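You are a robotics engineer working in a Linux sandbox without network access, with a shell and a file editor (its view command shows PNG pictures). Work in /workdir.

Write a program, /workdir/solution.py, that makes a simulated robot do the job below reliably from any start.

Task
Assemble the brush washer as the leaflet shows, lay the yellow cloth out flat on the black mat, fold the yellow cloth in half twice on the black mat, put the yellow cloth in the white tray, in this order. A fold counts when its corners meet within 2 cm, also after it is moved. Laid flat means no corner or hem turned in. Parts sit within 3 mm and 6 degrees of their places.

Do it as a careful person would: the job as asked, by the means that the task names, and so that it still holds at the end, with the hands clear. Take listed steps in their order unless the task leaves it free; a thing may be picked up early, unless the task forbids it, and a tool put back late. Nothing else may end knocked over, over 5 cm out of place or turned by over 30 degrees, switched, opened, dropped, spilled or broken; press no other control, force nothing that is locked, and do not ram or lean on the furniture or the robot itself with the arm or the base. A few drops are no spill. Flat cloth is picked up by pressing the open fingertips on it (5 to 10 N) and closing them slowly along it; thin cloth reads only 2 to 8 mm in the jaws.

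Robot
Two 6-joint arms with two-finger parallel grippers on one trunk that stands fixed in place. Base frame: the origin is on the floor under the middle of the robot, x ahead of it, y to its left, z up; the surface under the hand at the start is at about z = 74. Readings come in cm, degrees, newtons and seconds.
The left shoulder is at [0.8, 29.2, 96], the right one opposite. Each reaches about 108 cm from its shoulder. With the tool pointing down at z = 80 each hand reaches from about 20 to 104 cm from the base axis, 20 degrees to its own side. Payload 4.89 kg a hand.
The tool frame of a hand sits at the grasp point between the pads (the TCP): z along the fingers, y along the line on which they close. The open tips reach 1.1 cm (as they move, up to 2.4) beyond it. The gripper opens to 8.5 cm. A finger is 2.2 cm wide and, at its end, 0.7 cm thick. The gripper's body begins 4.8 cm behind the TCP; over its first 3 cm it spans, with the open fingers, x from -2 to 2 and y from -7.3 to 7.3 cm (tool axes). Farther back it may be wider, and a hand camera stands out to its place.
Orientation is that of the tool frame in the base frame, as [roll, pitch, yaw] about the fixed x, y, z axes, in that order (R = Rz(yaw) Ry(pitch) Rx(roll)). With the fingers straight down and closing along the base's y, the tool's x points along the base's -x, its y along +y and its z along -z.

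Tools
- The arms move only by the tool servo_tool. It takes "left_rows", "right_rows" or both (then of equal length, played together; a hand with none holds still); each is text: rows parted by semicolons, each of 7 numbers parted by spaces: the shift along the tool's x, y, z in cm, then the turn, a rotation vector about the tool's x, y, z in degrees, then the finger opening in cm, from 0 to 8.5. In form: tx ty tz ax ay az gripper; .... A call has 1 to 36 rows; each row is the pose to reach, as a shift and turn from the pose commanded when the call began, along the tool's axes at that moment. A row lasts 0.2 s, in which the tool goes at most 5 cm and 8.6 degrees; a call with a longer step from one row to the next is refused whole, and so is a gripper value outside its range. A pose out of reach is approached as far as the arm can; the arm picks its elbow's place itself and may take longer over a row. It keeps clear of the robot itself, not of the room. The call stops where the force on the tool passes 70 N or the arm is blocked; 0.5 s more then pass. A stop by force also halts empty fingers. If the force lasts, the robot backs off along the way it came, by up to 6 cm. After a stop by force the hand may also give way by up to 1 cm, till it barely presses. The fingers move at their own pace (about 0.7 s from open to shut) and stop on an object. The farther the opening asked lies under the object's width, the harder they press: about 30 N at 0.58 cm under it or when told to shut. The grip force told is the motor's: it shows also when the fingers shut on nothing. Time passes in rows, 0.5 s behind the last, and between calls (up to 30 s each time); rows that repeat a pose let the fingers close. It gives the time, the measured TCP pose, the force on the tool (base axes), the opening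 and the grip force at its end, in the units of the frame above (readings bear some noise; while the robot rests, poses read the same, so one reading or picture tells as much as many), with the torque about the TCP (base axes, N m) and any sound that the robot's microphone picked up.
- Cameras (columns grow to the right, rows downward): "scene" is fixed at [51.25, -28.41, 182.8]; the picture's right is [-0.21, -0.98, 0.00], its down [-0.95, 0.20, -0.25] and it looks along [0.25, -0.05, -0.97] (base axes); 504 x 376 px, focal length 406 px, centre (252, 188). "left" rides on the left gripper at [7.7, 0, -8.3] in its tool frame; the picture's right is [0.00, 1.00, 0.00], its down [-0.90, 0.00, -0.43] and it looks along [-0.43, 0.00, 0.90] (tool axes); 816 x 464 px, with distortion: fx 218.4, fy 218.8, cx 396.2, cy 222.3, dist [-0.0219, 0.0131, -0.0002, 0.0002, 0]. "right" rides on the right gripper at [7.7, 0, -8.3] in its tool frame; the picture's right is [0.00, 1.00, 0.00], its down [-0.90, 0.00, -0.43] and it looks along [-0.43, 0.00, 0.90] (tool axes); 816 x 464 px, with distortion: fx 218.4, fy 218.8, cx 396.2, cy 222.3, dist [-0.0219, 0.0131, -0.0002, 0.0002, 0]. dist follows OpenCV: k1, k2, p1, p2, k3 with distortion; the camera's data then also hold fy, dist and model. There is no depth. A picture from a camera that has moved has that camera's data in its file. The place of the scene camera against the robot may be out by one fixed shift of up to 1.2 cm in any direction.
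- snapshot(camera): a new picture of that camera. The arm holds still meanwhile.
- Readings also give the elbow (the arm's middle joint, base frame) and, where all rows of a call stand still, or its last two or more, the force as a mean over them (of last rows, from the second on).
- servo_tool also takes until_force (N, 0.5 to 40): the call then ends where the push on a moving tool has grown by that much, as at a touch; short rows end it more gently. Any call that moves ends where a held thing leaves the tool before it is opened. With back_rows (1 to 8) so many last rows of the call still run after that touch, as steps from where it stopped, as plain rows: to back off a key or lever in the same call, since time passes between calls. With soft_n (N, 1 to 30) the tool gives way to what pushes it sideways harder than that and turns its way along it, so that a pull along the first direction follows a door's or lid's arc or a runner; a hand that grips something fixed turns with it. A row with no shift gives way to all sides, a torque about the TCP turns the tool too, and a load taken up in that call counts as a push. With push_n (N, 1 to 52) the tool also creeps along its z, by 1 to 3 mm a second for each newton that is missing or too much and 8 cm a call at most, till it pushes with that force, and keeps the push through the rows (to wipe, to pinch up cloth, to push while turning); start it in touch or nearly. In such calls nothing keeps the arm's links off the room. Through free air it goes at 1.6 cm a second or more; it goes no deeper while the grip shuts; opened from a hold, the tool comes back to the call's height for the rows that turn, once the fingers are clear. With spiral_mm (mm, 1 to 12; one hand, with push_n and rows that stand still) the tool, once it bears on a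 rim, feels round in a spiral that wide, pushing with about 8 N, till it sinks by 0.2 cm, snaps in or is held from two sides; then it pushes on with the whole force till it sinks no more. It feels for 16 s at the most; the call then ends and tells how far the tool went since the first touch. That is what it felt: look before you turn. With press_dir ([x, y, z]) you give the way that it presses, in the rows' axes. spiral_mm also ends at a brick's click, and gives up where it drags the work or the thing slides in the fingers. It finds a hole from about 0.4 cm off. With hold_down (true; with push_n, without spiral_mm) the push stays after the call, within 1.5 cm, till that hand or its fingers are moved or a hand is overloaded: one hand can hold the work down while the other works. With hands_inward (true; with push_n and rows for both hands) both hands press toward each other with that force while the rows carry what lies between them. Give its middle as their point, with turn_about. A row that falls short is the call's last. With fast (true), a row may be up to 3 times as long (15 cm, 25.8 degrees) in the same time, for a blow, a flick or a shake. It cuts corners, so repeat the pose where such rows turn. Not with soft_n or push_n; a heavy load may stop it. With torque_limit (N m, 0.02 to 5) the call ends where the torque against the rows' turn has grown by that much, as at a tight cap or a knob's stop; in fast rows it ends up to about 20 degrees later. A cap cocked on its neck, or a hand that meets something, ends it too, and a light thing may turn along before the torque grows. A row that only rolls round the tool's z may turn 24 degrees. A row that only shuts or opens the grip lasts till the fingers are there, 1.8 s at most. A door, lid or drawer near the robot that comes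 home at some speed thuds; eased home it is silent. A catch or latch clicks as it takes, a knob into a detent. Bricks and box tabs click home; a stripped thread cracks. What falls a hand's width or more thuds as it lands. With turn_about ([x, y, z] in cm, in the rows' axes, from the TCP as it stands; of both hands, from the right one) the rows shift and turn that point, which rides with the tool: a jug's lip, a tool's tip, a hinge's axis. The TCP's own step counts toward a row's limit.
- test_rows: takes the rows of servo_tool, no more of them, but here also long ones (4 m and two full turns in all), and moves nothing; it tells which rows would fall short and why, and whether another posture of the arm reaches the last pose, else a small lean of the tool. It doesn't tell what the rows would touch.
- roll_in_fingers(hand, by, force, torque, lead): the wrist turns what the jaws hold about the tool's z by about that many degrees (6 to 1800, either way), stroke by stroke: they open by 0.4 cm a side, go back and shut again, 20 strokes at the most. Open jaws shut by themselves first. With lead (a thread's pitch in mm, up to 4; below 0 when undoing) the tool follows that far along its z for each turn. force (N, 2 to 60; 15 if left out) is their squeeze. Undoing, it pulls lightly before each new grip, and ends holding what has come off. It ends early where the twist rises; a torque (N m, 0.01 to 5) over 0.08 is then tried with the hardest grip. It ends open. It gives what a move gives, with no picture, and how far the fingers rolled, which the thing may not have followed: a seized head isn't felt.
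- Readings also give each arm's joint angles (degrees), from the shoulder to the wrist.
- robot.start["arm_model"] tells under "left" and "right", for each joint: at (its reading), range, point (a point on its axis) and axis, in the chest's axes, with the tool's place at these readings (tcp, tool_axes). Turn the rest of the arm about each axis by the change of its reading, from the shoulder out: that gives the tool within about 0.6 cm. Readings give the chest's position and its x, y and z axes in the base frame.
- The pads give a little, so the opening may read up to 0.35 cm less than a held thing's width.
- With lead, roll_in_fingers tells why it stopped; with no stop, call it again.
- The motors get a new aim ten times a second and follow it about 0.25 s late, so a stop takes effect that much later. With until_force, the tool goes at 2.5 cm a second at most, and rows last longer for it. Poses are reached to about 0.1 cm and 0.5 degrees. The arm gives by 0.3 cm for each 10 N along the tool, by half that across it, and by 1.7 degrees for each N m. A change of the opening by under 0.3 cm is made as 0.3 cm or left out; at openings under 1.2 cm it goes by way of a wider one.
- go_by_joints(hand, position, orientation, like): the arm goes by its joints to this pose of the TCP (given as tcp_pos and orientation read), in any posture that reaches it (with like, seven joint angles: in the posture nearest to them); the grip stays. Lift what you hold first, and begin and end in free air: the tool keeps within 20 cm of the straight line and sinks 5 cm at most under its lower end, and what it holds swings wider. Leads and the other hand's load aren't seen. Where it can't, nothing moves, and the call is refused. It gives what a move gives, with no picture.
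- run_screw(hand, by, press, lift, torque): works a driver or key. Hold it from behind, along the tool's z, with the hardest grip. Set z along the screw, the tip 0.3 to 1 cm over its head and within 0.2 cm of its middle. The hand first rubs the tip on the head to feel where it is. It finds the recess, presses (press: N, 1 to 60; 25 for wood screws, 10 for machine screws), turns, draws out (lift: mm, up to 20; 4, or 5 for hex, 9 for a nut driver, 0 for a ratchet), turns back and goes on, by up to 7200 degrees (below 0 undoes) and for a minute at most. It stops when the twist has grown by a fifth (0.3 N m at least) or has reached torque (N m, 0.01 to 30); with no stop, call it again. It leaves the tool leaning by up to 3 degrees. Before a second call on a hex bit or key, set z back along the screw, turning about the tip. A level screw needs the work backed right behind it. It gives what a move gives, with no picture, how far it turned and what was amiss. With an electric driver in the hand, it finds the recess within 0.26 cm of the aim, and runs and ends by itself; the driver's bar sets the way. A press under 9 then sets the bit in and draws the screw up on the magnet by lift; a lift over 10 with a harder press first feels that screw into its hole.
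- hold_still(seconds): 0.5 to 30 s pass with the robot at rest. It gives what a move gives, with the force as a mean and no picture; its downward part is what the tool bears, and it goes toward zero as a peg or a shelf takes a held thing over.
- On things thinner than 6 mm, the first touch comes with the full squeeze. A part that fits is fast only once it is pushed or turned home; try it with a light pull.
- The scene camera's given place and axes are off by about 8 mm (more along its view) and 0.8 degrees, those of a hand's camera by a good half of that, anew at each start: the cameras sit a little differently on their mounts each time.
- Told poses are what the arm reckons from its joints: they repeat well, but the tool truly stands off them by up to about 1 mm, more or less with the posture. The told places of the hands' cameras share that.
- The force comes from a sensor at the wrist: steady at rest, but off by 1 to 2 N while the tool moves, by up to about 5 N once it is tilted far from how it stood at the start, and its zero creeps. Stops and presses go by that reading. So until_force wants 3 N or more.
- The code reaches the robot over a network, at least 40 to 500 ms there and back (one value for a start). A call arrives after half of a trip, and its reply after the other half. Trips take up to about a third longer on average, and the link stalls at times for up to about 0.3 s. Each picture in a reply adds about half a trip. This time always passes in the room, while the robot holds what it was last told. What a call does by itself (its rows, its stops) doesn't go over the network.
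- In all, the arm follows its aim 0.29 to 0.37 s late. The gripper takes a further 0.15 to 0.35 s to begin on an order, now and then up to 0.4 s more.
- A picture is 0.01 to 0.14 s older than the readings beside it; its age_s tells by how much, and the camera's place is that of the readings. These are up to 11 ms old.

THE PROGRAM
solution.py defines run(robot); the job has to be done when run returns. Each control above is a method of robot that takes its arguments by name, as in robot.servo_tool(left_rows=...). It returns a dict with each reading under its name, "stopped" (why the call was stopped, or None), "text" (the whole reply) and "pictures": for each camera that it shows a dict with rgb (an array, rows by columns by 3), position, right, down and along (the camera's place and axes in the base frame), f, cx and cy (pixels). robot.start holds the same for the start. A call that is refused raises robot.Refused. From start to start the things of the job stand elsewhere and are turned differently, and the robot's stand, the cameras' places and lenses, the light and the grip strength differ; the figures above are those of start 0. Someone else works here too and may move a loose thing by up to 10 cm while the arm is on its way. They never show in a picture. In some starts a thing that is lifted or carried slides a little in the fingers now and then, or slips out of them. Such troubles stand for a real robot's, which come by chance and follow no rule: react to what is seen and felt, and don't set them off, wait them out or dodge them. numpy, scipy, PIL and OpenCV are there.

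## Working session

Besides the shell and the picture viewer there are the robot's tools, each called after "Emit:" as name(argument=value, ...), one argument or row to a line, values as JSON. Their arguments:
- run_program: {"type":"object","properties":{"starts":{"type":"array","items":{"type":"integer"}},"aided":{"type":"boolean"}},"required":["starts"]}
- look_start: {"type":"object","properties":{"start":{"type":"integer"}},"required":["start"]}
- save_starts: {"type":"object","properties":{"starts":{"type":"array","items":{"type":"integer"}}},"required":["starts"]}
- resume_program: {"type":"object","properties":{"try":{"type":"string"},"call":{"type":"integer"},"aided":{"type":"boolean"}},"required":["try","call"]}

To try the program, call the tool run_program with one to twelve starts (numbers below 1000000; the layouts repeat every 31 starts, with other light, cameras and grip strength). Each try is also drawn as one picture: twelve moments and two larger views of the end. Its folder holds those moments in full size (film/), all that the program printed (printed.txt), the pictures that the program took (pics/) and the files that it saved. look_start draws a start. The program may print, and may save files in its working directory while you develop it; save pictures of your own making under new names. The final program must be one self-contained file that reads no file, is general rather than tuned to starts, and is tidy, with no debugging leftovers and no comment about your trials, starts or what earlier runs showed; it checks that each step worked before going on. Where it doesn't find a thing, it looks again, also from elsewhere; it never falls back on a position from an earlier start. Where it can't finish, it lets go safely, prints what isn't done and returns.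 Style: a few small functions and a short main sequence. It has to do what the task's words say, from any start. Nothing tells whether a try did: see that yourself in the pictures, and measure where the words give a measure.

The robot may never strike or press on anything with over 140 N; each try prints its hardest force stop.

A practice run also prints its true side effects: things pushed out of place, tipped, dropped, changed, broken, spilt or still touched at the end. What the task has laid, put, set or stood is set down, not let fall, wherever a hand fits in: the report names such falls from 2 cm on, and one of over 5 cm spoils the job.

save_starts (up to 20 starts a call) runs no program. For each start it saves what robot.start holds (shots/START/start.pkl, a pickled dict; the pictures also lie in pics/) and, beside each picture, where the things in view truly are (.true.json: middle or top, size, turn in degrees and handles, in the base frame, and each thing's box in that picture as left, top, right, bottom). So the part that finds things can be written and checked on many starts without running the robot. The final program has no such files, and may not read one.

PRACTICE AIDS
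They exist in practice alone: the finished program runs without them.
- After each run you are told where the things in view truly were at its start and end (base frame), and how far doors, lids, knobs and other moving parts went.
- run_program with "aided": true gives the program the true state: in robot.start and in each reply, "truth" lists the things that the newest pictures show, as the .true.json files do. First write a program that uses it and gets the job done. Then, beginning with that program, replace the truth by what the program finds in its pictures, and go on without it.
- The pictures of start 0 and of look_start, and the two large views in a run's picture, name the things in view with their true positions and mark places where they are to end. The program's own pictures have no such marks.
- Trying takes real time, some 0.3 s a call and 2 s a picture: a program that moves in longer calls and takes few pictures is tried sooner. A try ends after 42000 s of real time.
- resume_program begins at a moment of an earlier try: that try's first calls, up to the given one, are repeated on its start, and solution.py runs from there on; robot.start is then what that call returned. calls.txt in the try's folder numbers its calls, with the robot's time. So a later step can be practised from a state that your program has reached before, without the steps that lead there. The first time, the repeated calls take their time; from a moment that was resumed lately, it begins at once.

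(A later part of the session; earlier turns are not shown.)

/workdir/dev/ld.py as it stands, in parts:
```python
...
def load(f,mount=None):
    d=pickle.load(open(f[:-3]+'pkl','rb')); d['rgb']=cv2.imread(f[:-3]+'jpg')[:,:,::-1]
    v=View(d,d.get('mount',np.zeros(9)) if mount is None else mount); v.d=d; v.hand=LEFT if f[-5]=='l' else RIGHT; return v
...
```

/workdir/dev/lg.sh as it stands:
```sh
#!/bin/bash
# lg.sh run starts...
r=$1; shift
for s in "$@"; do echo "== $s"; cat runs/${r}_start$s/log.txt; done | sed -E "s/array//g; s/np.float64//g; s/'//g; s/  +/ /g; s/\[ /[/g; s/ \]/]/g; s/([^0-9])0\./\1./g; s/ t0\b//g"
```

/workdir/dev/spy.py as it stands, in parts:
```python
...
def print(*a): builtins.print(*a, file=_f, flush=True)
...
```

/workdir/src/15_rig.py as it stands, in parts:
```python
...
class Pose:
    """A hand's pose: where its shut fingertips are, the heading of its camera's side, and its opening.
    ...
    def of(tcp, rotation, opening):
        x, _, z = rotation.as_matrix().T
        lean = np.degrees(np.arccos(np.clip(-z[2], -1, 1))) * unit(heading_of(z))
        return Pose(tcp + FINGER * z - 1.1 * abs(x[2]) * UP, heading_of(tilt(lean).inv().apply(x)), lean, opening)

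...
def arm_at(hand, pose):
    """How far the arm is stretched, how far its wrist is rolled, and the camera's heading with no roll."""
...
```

```bash
cd /workdir; ls runs | grep 012 | tr '\n' ' '; bash dev/lg.sh 012 14 24 | cut -c1-260; grep -h "PAIRS" runs/012_start*/log.txt | cut -c1-200; ls runs/012_start14 | head -70 | tr '\n' ' '; cat dev/pics.py dev/ld.py
```

```text
012_start10 012_start13 012_start14 012_start2 012_start20 012_start21 012_start24 012_start25 012_start3 012_start30 012_start4 012_start6 == 14
VARIANT (-1, 3.2) [True] (-1, 4.2)
#24 t51 look open .29 area .29 z [.1 .1 .1 .2]
#30 t61 pinch_once r w.28 (.00:.0 z.50 f0 l0)
 rel 6.7,-3.7,.2 => 6.7,-3.6,.2
#37 t71 fetch 
#39 t75 look open .35 area .36 z [.1 3.1 .1 .2]
#49 t94 pinch_once r w.24 c2[-.7 -.6 -1.] (.18:-.9 .07:.9 .15:.6 .19:.7 z.08 f7 l0)
#57 t110 pinch_once l w.24 c3[.1 . .6] (.18:-.1 z.11 f6 l0)
 rel .0,.1,1.9 => 1.5,-.5,1.1 | -1.1,-.6,.2 => 4.6,2.8,.1
#70 t141 look open .97 area 1.00 sides [29. 29.2 29.5 30.] miss [.1 .4 .7 1.7] true [-.2 .5 .7 2.4] z [.1 1.1 .1 1.1] [0 1 2 3]
 iron 4.3,.3,1.1 => 7.9,.1,.7
#77 t154 look open 1.00 area 1.02 sides [29.5 29.3 29.9 29.9] miss [. .4 .7 .1] true [-.2 .6 .8 .5] z [.1 1.1 .1 .7] [0 1 2 3]
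#86 t176 pinch_once l w.24 (.00:-1.0 -.12:.2 -.10:.4 z.11 f8 l12) | r w.24 (.00:-.0 -.00:.7 .06:-.2 z.15 f8 l0)
 rel => | => 
#98 t194 look open .50 area .51 sides [29.9 14.9 29.7 14.6] z [.4 1.3 .2 .5] PAIRS 3-0[.7 .2 .1] .7 1-2[-.3 .7 1.1] 1.3
#104 t206 pinch_once r w.24 c2[6. -3.1 -1.] c1[6.6 -.5 2.3] (.35:-.0 z.28 f0 l0)
#108 t223 hem [.3 -.1 .3] -6.4
 rel -1.2,-4.1,.3 -4.8,-2.3,.4 => -1.5,-4.4,.4 -4.8,-2.4,.3
 iron -2.5,-2.5,.3 .8,-4.5,.4 => -2.4,-2.6,.3 1.8,-4.0,.4
#121 t249 look open .31 area .30 sides [19. 17.7 14. 13.9] z [.1 .4 .3 -4.2] SPREAD 14.1 xy 13.4 [[-2.2, 5.2], [2.2, 1.0], [6.2, -.8], [-6.2, -5.5]]
#127 t261 find_tray tray[-.02 -.13 .] .5
#136 t279 pinch_once r w.44 c2[2.2 -2. -2.] c1[4.1 -5.9 -2.5] (.70:-1.0 .58:-.8 .52:-.6 .48:.1 z.20 f9 l0)
 rel -2.5,1.5,.5 => -2.8,2.2,.6
#145 t297 look open .29 area .28 sides [18.4 19.8 14.1 13.8] z [.4 1.4 .6 2.3] SPREAD 14.0 xy 13.9 [[-2.5, 3.4], [1.6, 3.7], [6.6, -.2], [-5.6, -6.9]]
#149 t309 look open .29 area .28 sides [18.7 20.4 14. 13.7] z [.4 1.4 .6 2.3] SPREAD 14.0 xy 13.9 [[-2.5, 3.4], [1.6, 3.7], [6.6, -.2], [-5.6, -6.9]]
== 24
VARIANT (-1, 3.2) [False] (-1, 4.2)
#24 t48 look open .33 area .35 z [.4 .1 .1 .2]
#30 t59 pinch_once r w.29 c3[-.1 2.8 -1.3] (.00:-1.0 z.25 f7 l0)
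 rel 2.9,-.1,.2 => 6.4,-1.0,.2
#37 t67 fetch 
#39 t70 look open .44 area .44 z [2.5 .1 .1 .2]
#47 t83 pinch_once l w.20 c3[.1 -.1 .8] (.18:-.7 .09:.4 z.08 f8 l0) | r w.16 c2[.6 -.1 -.2] (.18:-.0 .18:-.1 z.19 f8 l0)
 rel -.1,.4,1.9 => 1.8,-.1,1.1 | .1,.9,.6 => 2.2,.8,1.2
#61 t108 look open .98 area 1.02 sides [29.4 29.5 29.7 30.] miss [.2 .4 .2 1.8] true [.1 .6 .7 2.4] z [.1 1. 1.2 1.1] [0 1 2 3]
 iron 4.1,-.1,1.1 => 7.1,-.2,.7
#68 t121 look open 1.00 area 1.03 sides [29.2 29.8 30. 29.8] miss [.1 .3 .5 -.1] true [. .5 1. .6] z [.1 1. 1.2 .7] [0 1 2 3]
#75 t144 pinch_once l w.23 (.00:.1 z.16 f5 l0) | r w.29 (.00:-.1 z.28 f7 l0)
 rel => | => 
#87 t161 look open .51 area .52 sides [30.1 15.1 29.3 14.7] z [.7 1.5 .1 .6] PAIRS 0-3[-.4 -.2 .1] .5 1-2[. .4 1.4] 1.5
#93 t171 pinch_once r w.43 c1[4.2 -1.4 3.] c2[5.6 -3. -.8] (.35:-.3 z.30 f4 l0)
#97 t187 hem [.1 -.1 .3] -8.0
 rel -4.3,-1.7,.6 .1,-4.4,4.6 7.8,-.3,.5 => -4.2,-1.7,.7 2.9,-4.4,.9 7.8,-.3,.4
 iron z [.1 .3 1.1 .4] SPREAD 9.9 xy 9.9 [[1.4, 4.4], [-2.3, 1.1], [5.3, -2.4], [-4.6, -2.9]]
#110 t211 look open .29 area .28 sides [18.4 15.5 15.5 14.4] z [.1 .3 1.1 .4] SPREAD 9.9 xy 9.9 [[1.4, 4.4], [-2.3, 1.1], [5.3, -2.4], [-4.6, -2.9]]
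#116 t222 find_tray tray[.08 -.31 .] .6
#125 t241 pinch_once r w.92 c2[2.1 -4.2 -1.6] (.70:-.6 .64:-1.0 .55:-.7 .51:-.9 z.35 f8 l0)
 rel => 
#134 t258 look open .31 area .32 z [1.1 2.7 1.4 -.1]
#138 t271 look open .31 area .32 z [1.1 2.7 1.4 -.1]
#98 t194 look open 0.50 area 0.51 sides [29.9 14.9 29.7 14.6] z [0.4 1.3 0.2 0.5] PAIRS 3-0[0.7 0.2 0.1] 0.7 1-2[-0.3  0.7  1.1] 1.3
#148 t312 look open 0.50 area 0.51 sides [30.  15.1 29.4 14.8] z [0.4 0.2 1.8 0.6] PAIRS 2-1[-0.3  0.4  1.6] 1.7 3-0[-0.1  0.8  0.2] 0.8
#52 t98 look open 0.25 area 0.20 sides [14.   4.7 37.6 21. ] z [-0.1  0.4  2.3  0.1] PAIRS 3-0[ 0.9 -1.1  0.2] 1.4 2-1[-1.6  5.6  1.9] 6.1
#87 t161 look open 0.51 area 0.52 sides [30.1 15.1 29.3 14.7] z [0.7 1.5 0.1 0.6] PAIRS 0-3[-0.4 -0.2  0.1] 0.5 1-2[0.  0.4 1.4] 1.5
#116 t242 look open 0.51 area 0.52 sides [30.3 15.1 29.7 14.7] z [0.3 1.1 1.8 0.9] PAIRS 1-0[-0.5 -0.2  0.8] 1.0 2-3[-0.3 -1.   0.9] 1.4
000_start_r.jpg 000_start_r.pkl 001_start_r.jpg 001_start_r.pkl 002_start_r.jpg 002_start_r.pkl 003_start_r.jpg 003_start_r.pkl 004_start_r.jpg 004_start_r.pkl 005_start_r.jpg 005_start_r.pkl 006_start_l.jpg 006_start_l.pkl 007_start_l.jpg 007_start_l.pkl 008_start_l.jpg 008_start_l.pkl 009_start_l.jpg 009_start_l.pkl 010_start_l.jpg 010_start_l.pkl 011_look_r.jpg 011_look_r.pkl 012_pinch_r.jpg 012_pinch_r.pkl 013_up_r.jpg 013_up_r.pkl 014_laid_r.jpg 014_laid_r.pkl 015_rel_r.jpg 015_rel_r.pkl 016_look_r.jpg 016_look_r.pkl 017_pinch_r.jpg 017_pinch_r.pkl 018_up_r.jpg 018_up_r.pkl 019_pinch_l.jpg 019_pinch_l.pkl 020_up_l.jpg 020_up_l.pkl 021_laid_l.jpg 021_laid_l.pkl 022_laid_r.jpg 022_laid_r.pkl 023_rel_l.jpg 023_rel_l.pkl 024_rel_r.jpg 024_rel_r.pkl 025_look_r.jpg 025_look_r.pkl 026_ironed_r.jpg 026_ironed_r.pkl 027_look_r.jpg 027_look_r.pkl 028_pinch_l.jpg 028_pinch_l.pkl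 029_pinch_r.jpg 029_pinch_r.pkl 030_up_l.jpg 030_up_l.pkl 031_up_r.jpg 031_up_r.pkl 032_laid_l.jpg 032_laid_l.pkl 033_laid_r.jpg 033_laid_r.pkl 034_rel_l.jpg 034_rel_l.pkl import sys,glob,cv2,numpy as np,os
# pics.py cols file-globs... ; crop rows 60..330, cols 230..560 (env C=x0,x1,y0,y1, K=scale)
x0,x1,y0,y1=map(int,os.environ.get('C','250,550,90,330').split(',')); K=float(os.environ.get('K',1)); ims=[]
for g in sys.argv[2:]:
    last=g.endswith('$'); fs=sorted(glob.glob(g.rstrip('$')))
    for f in fs[-1:] if last else fs:
        im=cv2.resize(cv2.imread(f)[y0:y1,x0:x1],None,fx=K,fy=K,interpolation=cv2.INTER_CUBIC if K>1 else cv2.INTER_AREA); cv2.putText(im,f.split('start')[1][:-4],(3,12),0,0.4,(0,255,0),1); ims.append(im)
c=int(sys.argv[1])
while len(ims)%c: ims.append(ims[0]*0)
cv2.imwrite('viz/a.png',np.vstack([np.hstack(ims[k:k+c]) for k in range(0,len(ims),c)]))
import sys,pickle,glob,time,os,numpy as np
exec(''.join(open(f).read() for f in sorted(glob.glob('/workdir/src/[0-8]*.py'))))
np.set_printoptions(precision=2,suppress=True,linewidth=200)
N={'base':'brush washer base','tank':'rinsing tank','plate':'scrubbing plate','rest':'notched brush rest','tray':'white tray'}
def load(f,mount=None):
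    d=pickle.load(open(f[:-3]+'pkl','rb')); d['rgb']=cv2.imread(f[:-3]+'jpg')[:,:,::-1]
    v=View(d,d.get('mount',np.zeros(9)) if mount is None else mount); v.d=d; v.hand=LEFT if f[-5]=='l' else RIGHT; return v
def true(v,part):
    t=v.d['truth'][N[part.name]]; return part,np.array(t['centre'])-[0,0,part.size[2]/2],spin(t['yaw'])
```

```bash
cd /workdir; sed -n '1,3p;74,80p' runs/012_start14/calls.txt | cut -c1-150; sed -n '66,71p' runs/012_start24/calls.txt | cut -c1-120; python3 -c "
import pickle
d=pickle.load(open('runs/012_start14/027_look_r.pkl','rb'))
print(d['call']); 
for k,v in d['truth'].items():
    if 'mat' in k or 'cloth' in k: print(k,v)
"; ls runs/012_start14/*look* runs/012_start24/*look*.jpg | grep jpg | tr '\n' ' '; C=230,560,60,270 K=2 python3 dev/pics.py 2 'runs/012_start14/027_look*.jpg' 'runs/012_start14/036_look*.jpg' 'runs/012_start24/02[0-9]_look*.jpg$' 'runs/012_start24/03[0-6]_look*.jpg$'
```

```text
1 3.2 s servo_tool
2 3.3 s snapshot
3 7.2 s servo_tool
74 150.8 s servo_tool
75 150.9 s snapshot
76 154.0 s servo_tool
77 154.1 s snapshot
78 158.6 s servo_tool
79 158.8 s snapshot
80 159.1 s snapshot
66 118.0 s snapshot
67 121.2 s servo_tool
68 121.2 s snapshot
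69 125.5 s servo_tool
70 125.6 s snapshot
71 125.8 s snapshot
77
yellow cloth {'name': 'yellow cloth', 'centre': [78.5, -34.5, 74.3], 'corners': [[91.5, -18.2, 74.9], [62.2, -21.4, 74.3], [65.5, -49.9, 75.3], [93.9, -47.5, 74.3]], 'top_z': 75.3, 'own_corners': [[62.2, -21.4, 74.3], [65.5, -49.9, 75.3], [93.9, -47.5, 74.3], [91.5, -18.2, 74.9]], 'lies_open': 1.0}
runs/012_start14/011_look_r.jpg runs/012_start14/016_look_r.jpg runs/012_start14/025_look_r.jpg runs/012_start14/027_look_r.jpg runs/012_start14/036_look_r.jpg runs/012_start14/043_look_r.jpg runs/012_start14/051_look_r.jpg runs/012_start14/052_look_r.jpg runs/012_start24/011_look_r.jpg runs/012_start24/016_look_r.jpg runs/012_start24/025_look_r.jpg runs/012_start24/027_look_r.jpg runs/012_start24/036_look_r.jpg runs/012_start24/043_look_r.jpg runs/012_start24/051_look_r.jpg runs/012_start24/052_look_r.jpg 
```

View /workdir/viz/a.png

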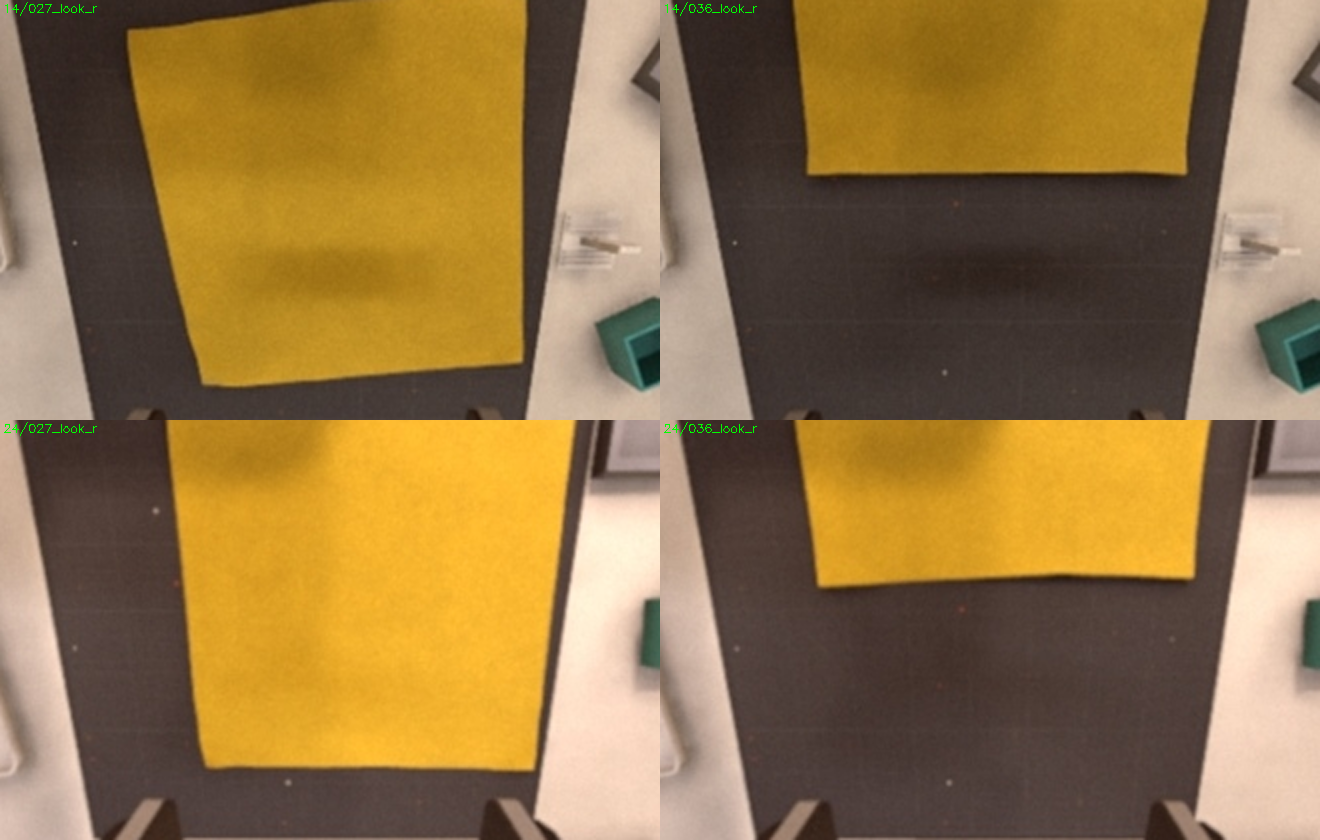

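```bash
cd /workdir; bash dev/lg.sh 012 4 10 13 20 6| cut -c1-170 | grep -v '^ rel' | head -90; cat dev/mock3.py
```

```text
== 4
VARIANT (2, 5.5) [True] (-1, 3.2)
#24 t55 look open .31 area .31 z [.1 .1 .1 .2]
#32 t71 pinch_once r w.23 c3[.1 2.9 -1.3] (.00:-.8 -.10:.8 -.02:.3 z.16 f8 l0)
#39 t81 fetch 
#41 t84 look open .42 area .42 z [.1 2.1 .1 .3]
#48 t98 pinch_once l w.23 c3[.2 -1.6 -1.2] (.00:-.4 z.14 f6 l0) | r w.00 c2[-.2 -4. -1.1] (.00:-.3 z.15 f5 l0)
#60 t118 pinch_once r w.23 c2[-.3 -1.8 -.6] (.00:-.7 -.09:.8 -.01:-.1 z.14 f8 l0)
#73 t149 look open .97 area .98 sides [29.3 29. 29.6 30.] miss [.2 .4 -. 4.5] true [.1 .7 .4 8.6] z [.1 1.1 .7 .9] [0 1 2 3]
 iron -2.1,.3,.9 => -2.2,.2,.7
#80 t163 look open .97 area .99 sides [29.3 28.9 29.5 30.2] miss [.2 .4 . 4.6] true [.1 .7 .3 8.8] z [.1 1.1 .7 .7] [0 1 2 3]
#87 t181 pinch_once l w.16 c0[.3 2. -.8] (.00:.0 z.16 f6 l0)
#95 t197 pinch_once r w.16 c3[1. . 1.1] (.00:-.5 z.16 f7 l0)
Trying again: a hand fell short of its pose
GAVE UP a hand fell short of its pose
#100 t206 look open .69 area .71 z [.1 1.1 .6 1.2]
== 10
VARIANT (.8, 4.2) [True] (-1, 3.2)
#24 t53 look open .31 area .32 z [.1 .1 .1 .1]
#31 t69 pinch_once l w.24 c3[-.1 -.5 -1.] (.00:-.2 z.13 f4 l0)
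 STOP #40 stopped in row 2 (right hand): the held thing left the tool; the commanded pose is now the measured one
#41 t84 pinch_once r w.00 c2[-1.2 -4.5 -1.8] (.00:-1.0 -.12:-.4 z.21 f8 l0)
#50 t98 pinch_once r w.00 c2[1.1 -3.9 -1.4] (-.12:.1 z.39 f0 l0)
#60 t115 pinch_once r w.24 c2[1.2 -1.1 -1.2] (-.12:1.0 .00:.3 z.22 f9 l0)
#73 t145 look open .96 area .98 sides [29.1 29.5 29.3 29.8] miss [.2 .3 1.4 2.9] true [. .2 2.2 5.3] z [.1 .4 1.5 1.9] [0 1 2 3]
 iron 4.3,.7,1.5 => 8.1,-.1,1.2
 iron 1.1,-1.3,1.4 => 3.7,-1.1,2.1
#85 t172 look open .99 area 1.02 sides [29.4 29.3 30.1 29.8] miss [. .2 .1 1.4] true [. .1 .4 3.6] z [.1 .4 1.3 2.1] [0 1 2 3]
#93 t189 pinch_once l w.00 c0[.1 3.5 -1.3] (.00:-.8 -.10:.4 z.13 f9 l0) | r w.24 c3[1.2 -.1 1.2] (.00:-.7 -.08:.5 z.18 f9 l0)
#103 t204 pinch_once l w.16 c0[.2 1.3 -1.2] (-.10:.4 z.14 f5 l0)
 STOP #105 stopped in row 14 (left hand): the held thing left the tool; the commanded pose is now the measured one
Trying again: stopped in row 14 (left hand): the held thing left the tool; the commanded pose is now the measured one
#115 t227 look open .38 area .38 z [2.2 .1 .1 2.]
#123 t243 pinch_once l w.48 c0[-3.8 4.2 .9] (.00:.1 .01:.1 z.48 f8 l0) | r w.20 c2[-.9 2.8 -.2] (.00:1.0 .12:.1 z.23 f7 l0)
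#137 t271 look open .36 area .38 z [.9 .3 2. .1]
#144 t284 pinch_once r w.20 c0[-4.3 -4.2 -.8] (.00:-.8 -.10:-.4 z.22 f8 l0)
#151 t293 fetch 
#153 t296 look open .51 area .53 z [.3 .3 1.2 .1]
#161 t315 pinch_once l w.24 c1[4.5 .6 -.9] (.00:-.6 -.08:.2 z.14 f8 l0)
#169 t331 pinch_once r w.40 c0[3. 4. -.7] (.00:.4 z1.30 f4 l0)
Trying again: a hand fell short of its pose
GAVE UP a hand fell short of its pose
#173 t335 look FAILED a hand fell short of its pose
GAVE UP a hand fell short of its pose
== 13
VARIANT (2, 5.5) [False] (-1, 3.2)
#24 t52 look open .33 area .33 z [.1 .1 .1 .1]
#30 t63 pinch_once r w.25 c3[-.1 2.8 -1.2] (.00:-.6 z.17 f1 l0)
#37 t72 fetch 
#39 t75 look open .41 area .40 z [.1 .1 .1 .3]
#46 t90 pinch_once l w.28 c3[.2 -1.8 -1.2] (.00:-.3 z.23 f8 l0)
 STOP #54 stopped in row 2 (right hand): the held thing left the tool; the commanded pose is now the measured one
#55 t103 pinch_once r w.00 c2[-1.4 -3.3 -1.6] (.00:.4 z.18 f3 l0)
#64 t118 pinch_once r w.15 c2[-.3 -3.9 -1.2] (.00:-.8 z.19 f5 l0)
#77 t147 look open .85 area .86 sides [29.3 21.1 30.5 31.5] miss [.3 .3 -.6 5.9] true [.2 .5 6.1 10.2] z [.1 1.1 .2 .4] [0 1 2 3]
#84 t163 pinch_once l w.00 c0[.1 3.7 -1.2] (.00:-.6 z.25 f8 l0)
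#93 t177 pinch_once l w.15 c0[.4 2.3 -1.1] (.00:-1.0 z.26 f8 l0)
#101 t193 pinch_once r w.25 c3[3.7 .2 1.3] (.00:.2 z.15 f6 l0)
Trying again: a hand fell short of its pose
GAVE UP a hand fell short of its pose
#106 t202 look open .73 area .75 z [.2 1.1 .1 .1]
== 20
VARIANT (.8, 4.2) [False] (-1, 4.2)
#24 t51 look open .31 area .33 z [.1 .1 .1 .3]
#30 t62 pinch_once r w.20 c3[.2 2.8 -1.3] (.00:.5 z.21 f4 l0)
#37 t72 fetch 
#39 t75 look open .45 area .44 z [.1 2.8 .1 .3]
#46 t88 pinch_once l w.25 c3[-. -.6 -.8] (.00:-.7 z.18 f5 l0) | r w.12 c2[.1 -1.9 -.9] (.00:.1 z.18 f3 l0)
Trying again: the cloth slipped out of the fingers
 STOP #50 stopped in row 7 (right hand): the held thing left the tool; the commanded pose is now the measured one
GAVE UP stopped in row 7 (right hand): the held thing left the tool; the commanded pose is now the measured one
#52 t98 look open .25 area .20 sides [14. 4.7 37.6 21.] z [-.1 .4 2.3 .1] PAIRS 3-0[.9 -1.1 .2] 1.4 2-1[-1.6 5.6 1.9] 6.1
== 6
VARIANT (-1, 3.2) [False] (-1, 3.2)
#24 t53 look open .36 area .36 z [.1 .1 .1 .3]
#31 t71 pinch_once r w.23 c2[-.1 -.1 -.] (.18:.3 z.05 f1 l0)
#42 t92 pinch_once l w.23 c3[.1 .2 .5] (.18:-1.0 .06:.7 .12:.9 .17:-.2 z.08 f8 l0)
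#55 t120 look open .98 area 1.01 sides [29.2 29.5 29.6 30.] miss [.1 .3 1.3 1.8] true [. .3 2. 2.6] z [.1 .8 1.8 1.2] [0 1 2 3]
 iron 4.5,.7,1.8 => 7.8,-.4,1.1
 iron 3.8,-1.3,1.2 => 8.7,-1.4,5.4
#67 t146 look open .95 area .97 sides [26.8 28.9 29.5 30.3] miss [-.5 .4 . 1.4] true [-.6 .3 -.3 2.] z [.1 .8 1.2 .4] [0 1 2 3]
#76 t163 pinch_once l w.20 c0[-.3 -.1 .] (.18:-1.0 .06:1.0 .15:.5 z.06 f6 l0) | r w.17 c3[.8 -.1 .3] (.18:.9 .28:1.0 .37:.0 z-.09 f8 l0)
#90 t190 look open .97 area 1.00 sides [28.9 30.1 29.1 29.2] miss [-.1 -. .8 .7] true [.2 .1 1. 1.3] z [.7 1.1 .1 .4] [1 2 3 0]
 iron 5.4,-.2,.1 => 8.5,-.2,.1
#97 t204 look open 1.00 area 1.02 sides [29.5 29.9 29.8 29.4] miss [.3 -. .6 .9] true [.6 .1 1. 1.2] z [.8 1.2 .1 .1] [1 2 3 0]
#104 t223 pinch_once l w.29 (.00:.1 z.11 f5 l3) | r w.29 (.00:-.3 z.13 f2 l0)
#116 t242 look open .51 area .52 sides [30.3 15.1 29.7 14.7] z [.3 1.1 1.8 .9] PAIRS 1-0[-.5 -.2 .8] 1.0 2-3[-.3 -1. .9] 1.4
#124 t257 pinch_once r w.23 c3[4.2 -1.8 -.3] c2[5.4 -2.5 2.4] (.35:-1.0 .23:-1.0 .14:.1 z.04 f9 l0)
#128 t273 hem [-1.8 -.8 -.3] 8.0
 iron => 
exec(open('/workdir/dev/mock2.py').read().split("if __name__")[0])
import cv2
sil0=S.silhouette
def real(f,centre):
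    d=pickle.load(open(f,'rb')); d['rgb']=cv2.imread(f[:-3]+'jpg')[:,:,::-1]; return sil0(S.View(d,d['mount']),centre,28)
for k in sys.argv[1:]:
    m=setup(k); mat=np.array(m.T['black mat']['top']); st={'n':0}
    if hasattr(S,'Washer'): S.Washer.assemble=lambda w:0
    def rect(x0,x1,y0,y1):
        c=np.array([[x0,y0,0],[x1,y0,0],[x1,y1,0],[x0,y1,0]],float)+mat; return np.vstack([np.linspace(c[i],c[(i+1)%4],300) for i in range(4)])
    F=sorted(glob.glob('/workdir/runs/011_start%s/*look_r.pkl'%k))
    sq=rect(-18.5,10.8,-10.3,19); cut=sq[(sq-mat)@S.unit(45)<19.6]
    seq=[real(f,mat+(-3,2,0)) for f in F[:2]]+[rect(-18,8,-7,18),cut,sq,rect(-17.5,-3,-11.8,17.5),rect(-18,-3.5,-15,-0.5),rect(-7,7,-43,-29)]
    def sil(view,centre,reach,z=0):
        if reach==28: st['n']+=1; st['P']=seq[min(st['n']-1,len(seq)-1)]
        if reach==9: return rect(-18,-3,-15,-0.5)
        return st['P']
    S.silhouette=sil; m.held=0.4; S.print('== start',k); S.run(m); S.print('time',round(m.t))
```

```bash
cd /workdir; cat dev/mock2.py | head -70; sed -n '94,101p' runs/012_start4/calls.txt; python3 - <<'E'
exec(open('dev/ld.py').read())
for s,pat in ((4,'up'),(13,'up'),(10,'up')):
    fs=sorted(glob.glob('runs/012_start%d/*.pkl'%s))
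    for f in [f for f in fs if 'up_r' in f][-1:]+fs[-1:]:
        d=pickle.load(open(f,'rb')); r=d['readings']
        print(s,f[-14:],d['call'])
        for h in HANDS:
            p=Pose.of(np.array(r[h+'_tcp_pos']),Rot.from_euler('xyz',r[h+'_orientation'],degrees=True),0); print('  ',h,p.tip,round(p.heading),p.lean,np.round(arm_at(h,p)),r[h+'_joint angles'])
E
tail -5 runs/012_start4/printed.txt; ls runs/012_start4 | grep -v '^0'
```

```text
# kinematic stand-in with the parts' truth as vision: catches typos, reach and roll limits
import sys,os,pickle,json,glob,numpy as np
from scipy.spatial.transform import Rotation as Rot
sys.path.insert(0,'/workdir'); os.makedirs('/tmp/mock',exist_ok=True); os.chdir('/tmp/mock')
import solution as S
class Refused(Exception): pass
class M:
    Refused=Refused
    def __init__(s,k):
        st=s.start=pickle.load(open('/workdir/shots/%s/start.pkl'%k,'rb')); s.T={}
        for f in glob.glob('/workdir/shots/%s/pics/*.true.json'%k):
            for t in json.load(open(f))['things']: s.T.setdefault(t['name'],t)
        s.T['white tray']['centre']=s.T['white tray'].get('top') or s.T['white tray']['centre']
        s.p={h:np.array(st[h+'_tcp_pos']) for h in('left','right')}; s.R={h:Rot.from_euler('xyz',st[h+'_orientation'],degrees=True) for h in s.p}; s.w={h:8.5 for h in s.p}; s.t=0; s.roll={}; s.held=0.3
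    def rep(s):
        r=dict(time_s=s.t,stopped=None,text='',truth=list(s.T.values()))
        for h in s.p: r.update({h+'_tcp_pos':s.p[h].tolist(),h+'_orientation':s.R[h].as_euler('xyz',degrees=True).tolist(),h+'_grip_width':max(s.w[h],s.held),h+'_ft_force':[0,0,0],h+'_moment':[0,0,0]})
        return r
    def servo_tool(s,**kw):
        for h in s.p:
            if h+'_rows' not in kw: continue
            A=np.array([[float(x) for x in r.split()] for r in kw[h+'_rows'].split(';')]); assert len(A)<=36
            p0,R0=s.p[h],s.R[h]; bad=set()
            for a in A:
                p=p0+R0.apply(a[:3]); R=R0*Rot.from_rotvec(a[3:6],degrees=True); k=3 if kw.get('fast') else 1
                assert np.linalg.norm(p-s.p[h])<=5.001*k and (s.R[h].inv()*R).magnitude()<=np.radians(8.6*k) and 0<=a[6]<=8.5,(h,a)
                e,ro,_=S.arm_at(h,S.Pose.of(p,R,0))
                if e>81.3: bad.add('stretch%.1f@%s'%(e,p.round()))
                if abs(ro)>173 or abs(ro-s.roll.get(h,ro))>90: bad.add('roll')
                s.p[h],s.R[h],s.w[h],s.roll[h]=p,R,a[6],ro
            if bad: S.print('!!',h,bad,s.p[h].round(1),'t',round(s.t))
        s.t+=0.2*len(A)+0.8; return s.rep()
    def snapshot(s,camera): return dict(pictures={camera:s.start['pictures'][camera]})
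def setup(k):
    m=M(k); S.Spy.snapshot=lambda s,camera: m.snapshot(camera)
    S.find_mat=lambda v: np.array([*m.T['black mat']['top'][:2],0]); S.calibrate=lambda v,mo,mat: mat
    def fp(part,views,low,high,others=()):
        t=m.T[S.NAMES[part.name]]; return 0.9,S.at_height(t['centre'],74),S.spin(t['yaw'])
    S.find_part=fp; S.fit_edges=lambda part,views,p,r,*a,**k:(0.9,p,r); return m
if __name__=='__main__':
    pick=S.Washer.pick
    for k in sys.argv[1:]:
        m=setup(k)
        def pk(w,part,hand,grasp,width): m.held=width; return pick(w,part,hand,grasp,width)
        S.Washer.pick=pk; S.Washer.insert=lambda *a:0; S.print('== start',k); S.run(m); S.print('time',round(m.t))
94 195.5 s servo_tool
95 196.9 s servo_tool
96 197.2 s snapshot
97 199.5 s servo_tool
98 200.8 s servo_tool
99 206.3 s servo_tool
100 206.6 s snapshot
4 4/033_up_r.pkl 96
   left [ 65.17 -18.91  75.47] -134 [23.52 -1.16  0.  ] [ 67.  85. 139.] [41.2, 55.8, 0.0, 70.2, 144.9, 104.3, 85.0]
   right [ 82.92 -20.23  75.4 ] -36 [-0.43 -0.43  0.  ] [ 69. 138. 186.] [6.3, 54.5, 0.0, 63.9, 117.9, 90.3, -137.7]
4 034_look_r.pkl 100
   left [58.94 11.29 98.13] 110 [0. 0. 0.] [ 57. -53. 163.] [17.5, 17.0, 0.0, 90.8, 107.7, 90.0, -52.6]
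   right [ 82.89 -30.86  99.2 ] -180 [-8.    0.17  0.  ] [ 77.   2. 178.] [-1.7, 47.3, 0.0, 39.5, 78.7, 90.1, -1.8]
13 3/033_up_r.pkl 102
   left [ 66.41 -21.91  75.51] -126 [23.39  4.75  0.  ] [ 72.  95. 136.] [43.6, 61.7, 0.0, 56.4, 132.2, 109.4, 95.1]
   right [ 80.65 -19.38  75.46] -20 [-0.04 -0.41  0.  ] [ 67. 153. 187.] [7.1, 51.7, 0.0, 69.5, 121.1, 90.4, -152.9]
13 034_look_r.pkl 106
   left [58.92 11.15 98.18] 110 [-0.35  0.09  0.  ] [ 58. -53. 162.] [17.6, 17.2, 0.0, 90.3, 107.1, 90.0, -52.6]
   right [ 82.7  -30.62  99.19] -180 [-8.   -0.33  0.  ] [ 77.   2. 179.] [-1.3, 47.0, 0.0, 40.0, 79.0, 90.5, -1.5]
10 0/056_up_r.pkl 170
   left [ 65.5  -19.37  75.5 ] -126 [23.69  2.38  0.  ] [ 69.  94. 138.] [42.3, 57.4, 0.0, 66.0, 139.9, 107.5, 94.0]
   right [ 79.86 -18.47  75.5 ] -40 [-0.48 -0.25  0.  ] [ 67. 132. 188.] [7.8, 51.3, 0.0, 70.2, 120.9, 90.2, -131.9]
10 0/056_up_r.pkl 170
   left [ 65.5  -19.37  75.5 ] -126 [23.69  2.38  0.  ] [ 69.  94. 138.] [42.3, 57.4, 0.0, 66.0, 139.9, 107.5, 94.0]
   right [ 79.86 -18.47  75.5 ] -40 [-0.48 -0.25  0.  ] [ 67. 132. 188.] [7.8, 51.3, 0.0, 70.2, 120.9, 90.2, -131.9]
calls.txt
film
film.png
log.txt
pics
printed.txt
solution.py
```

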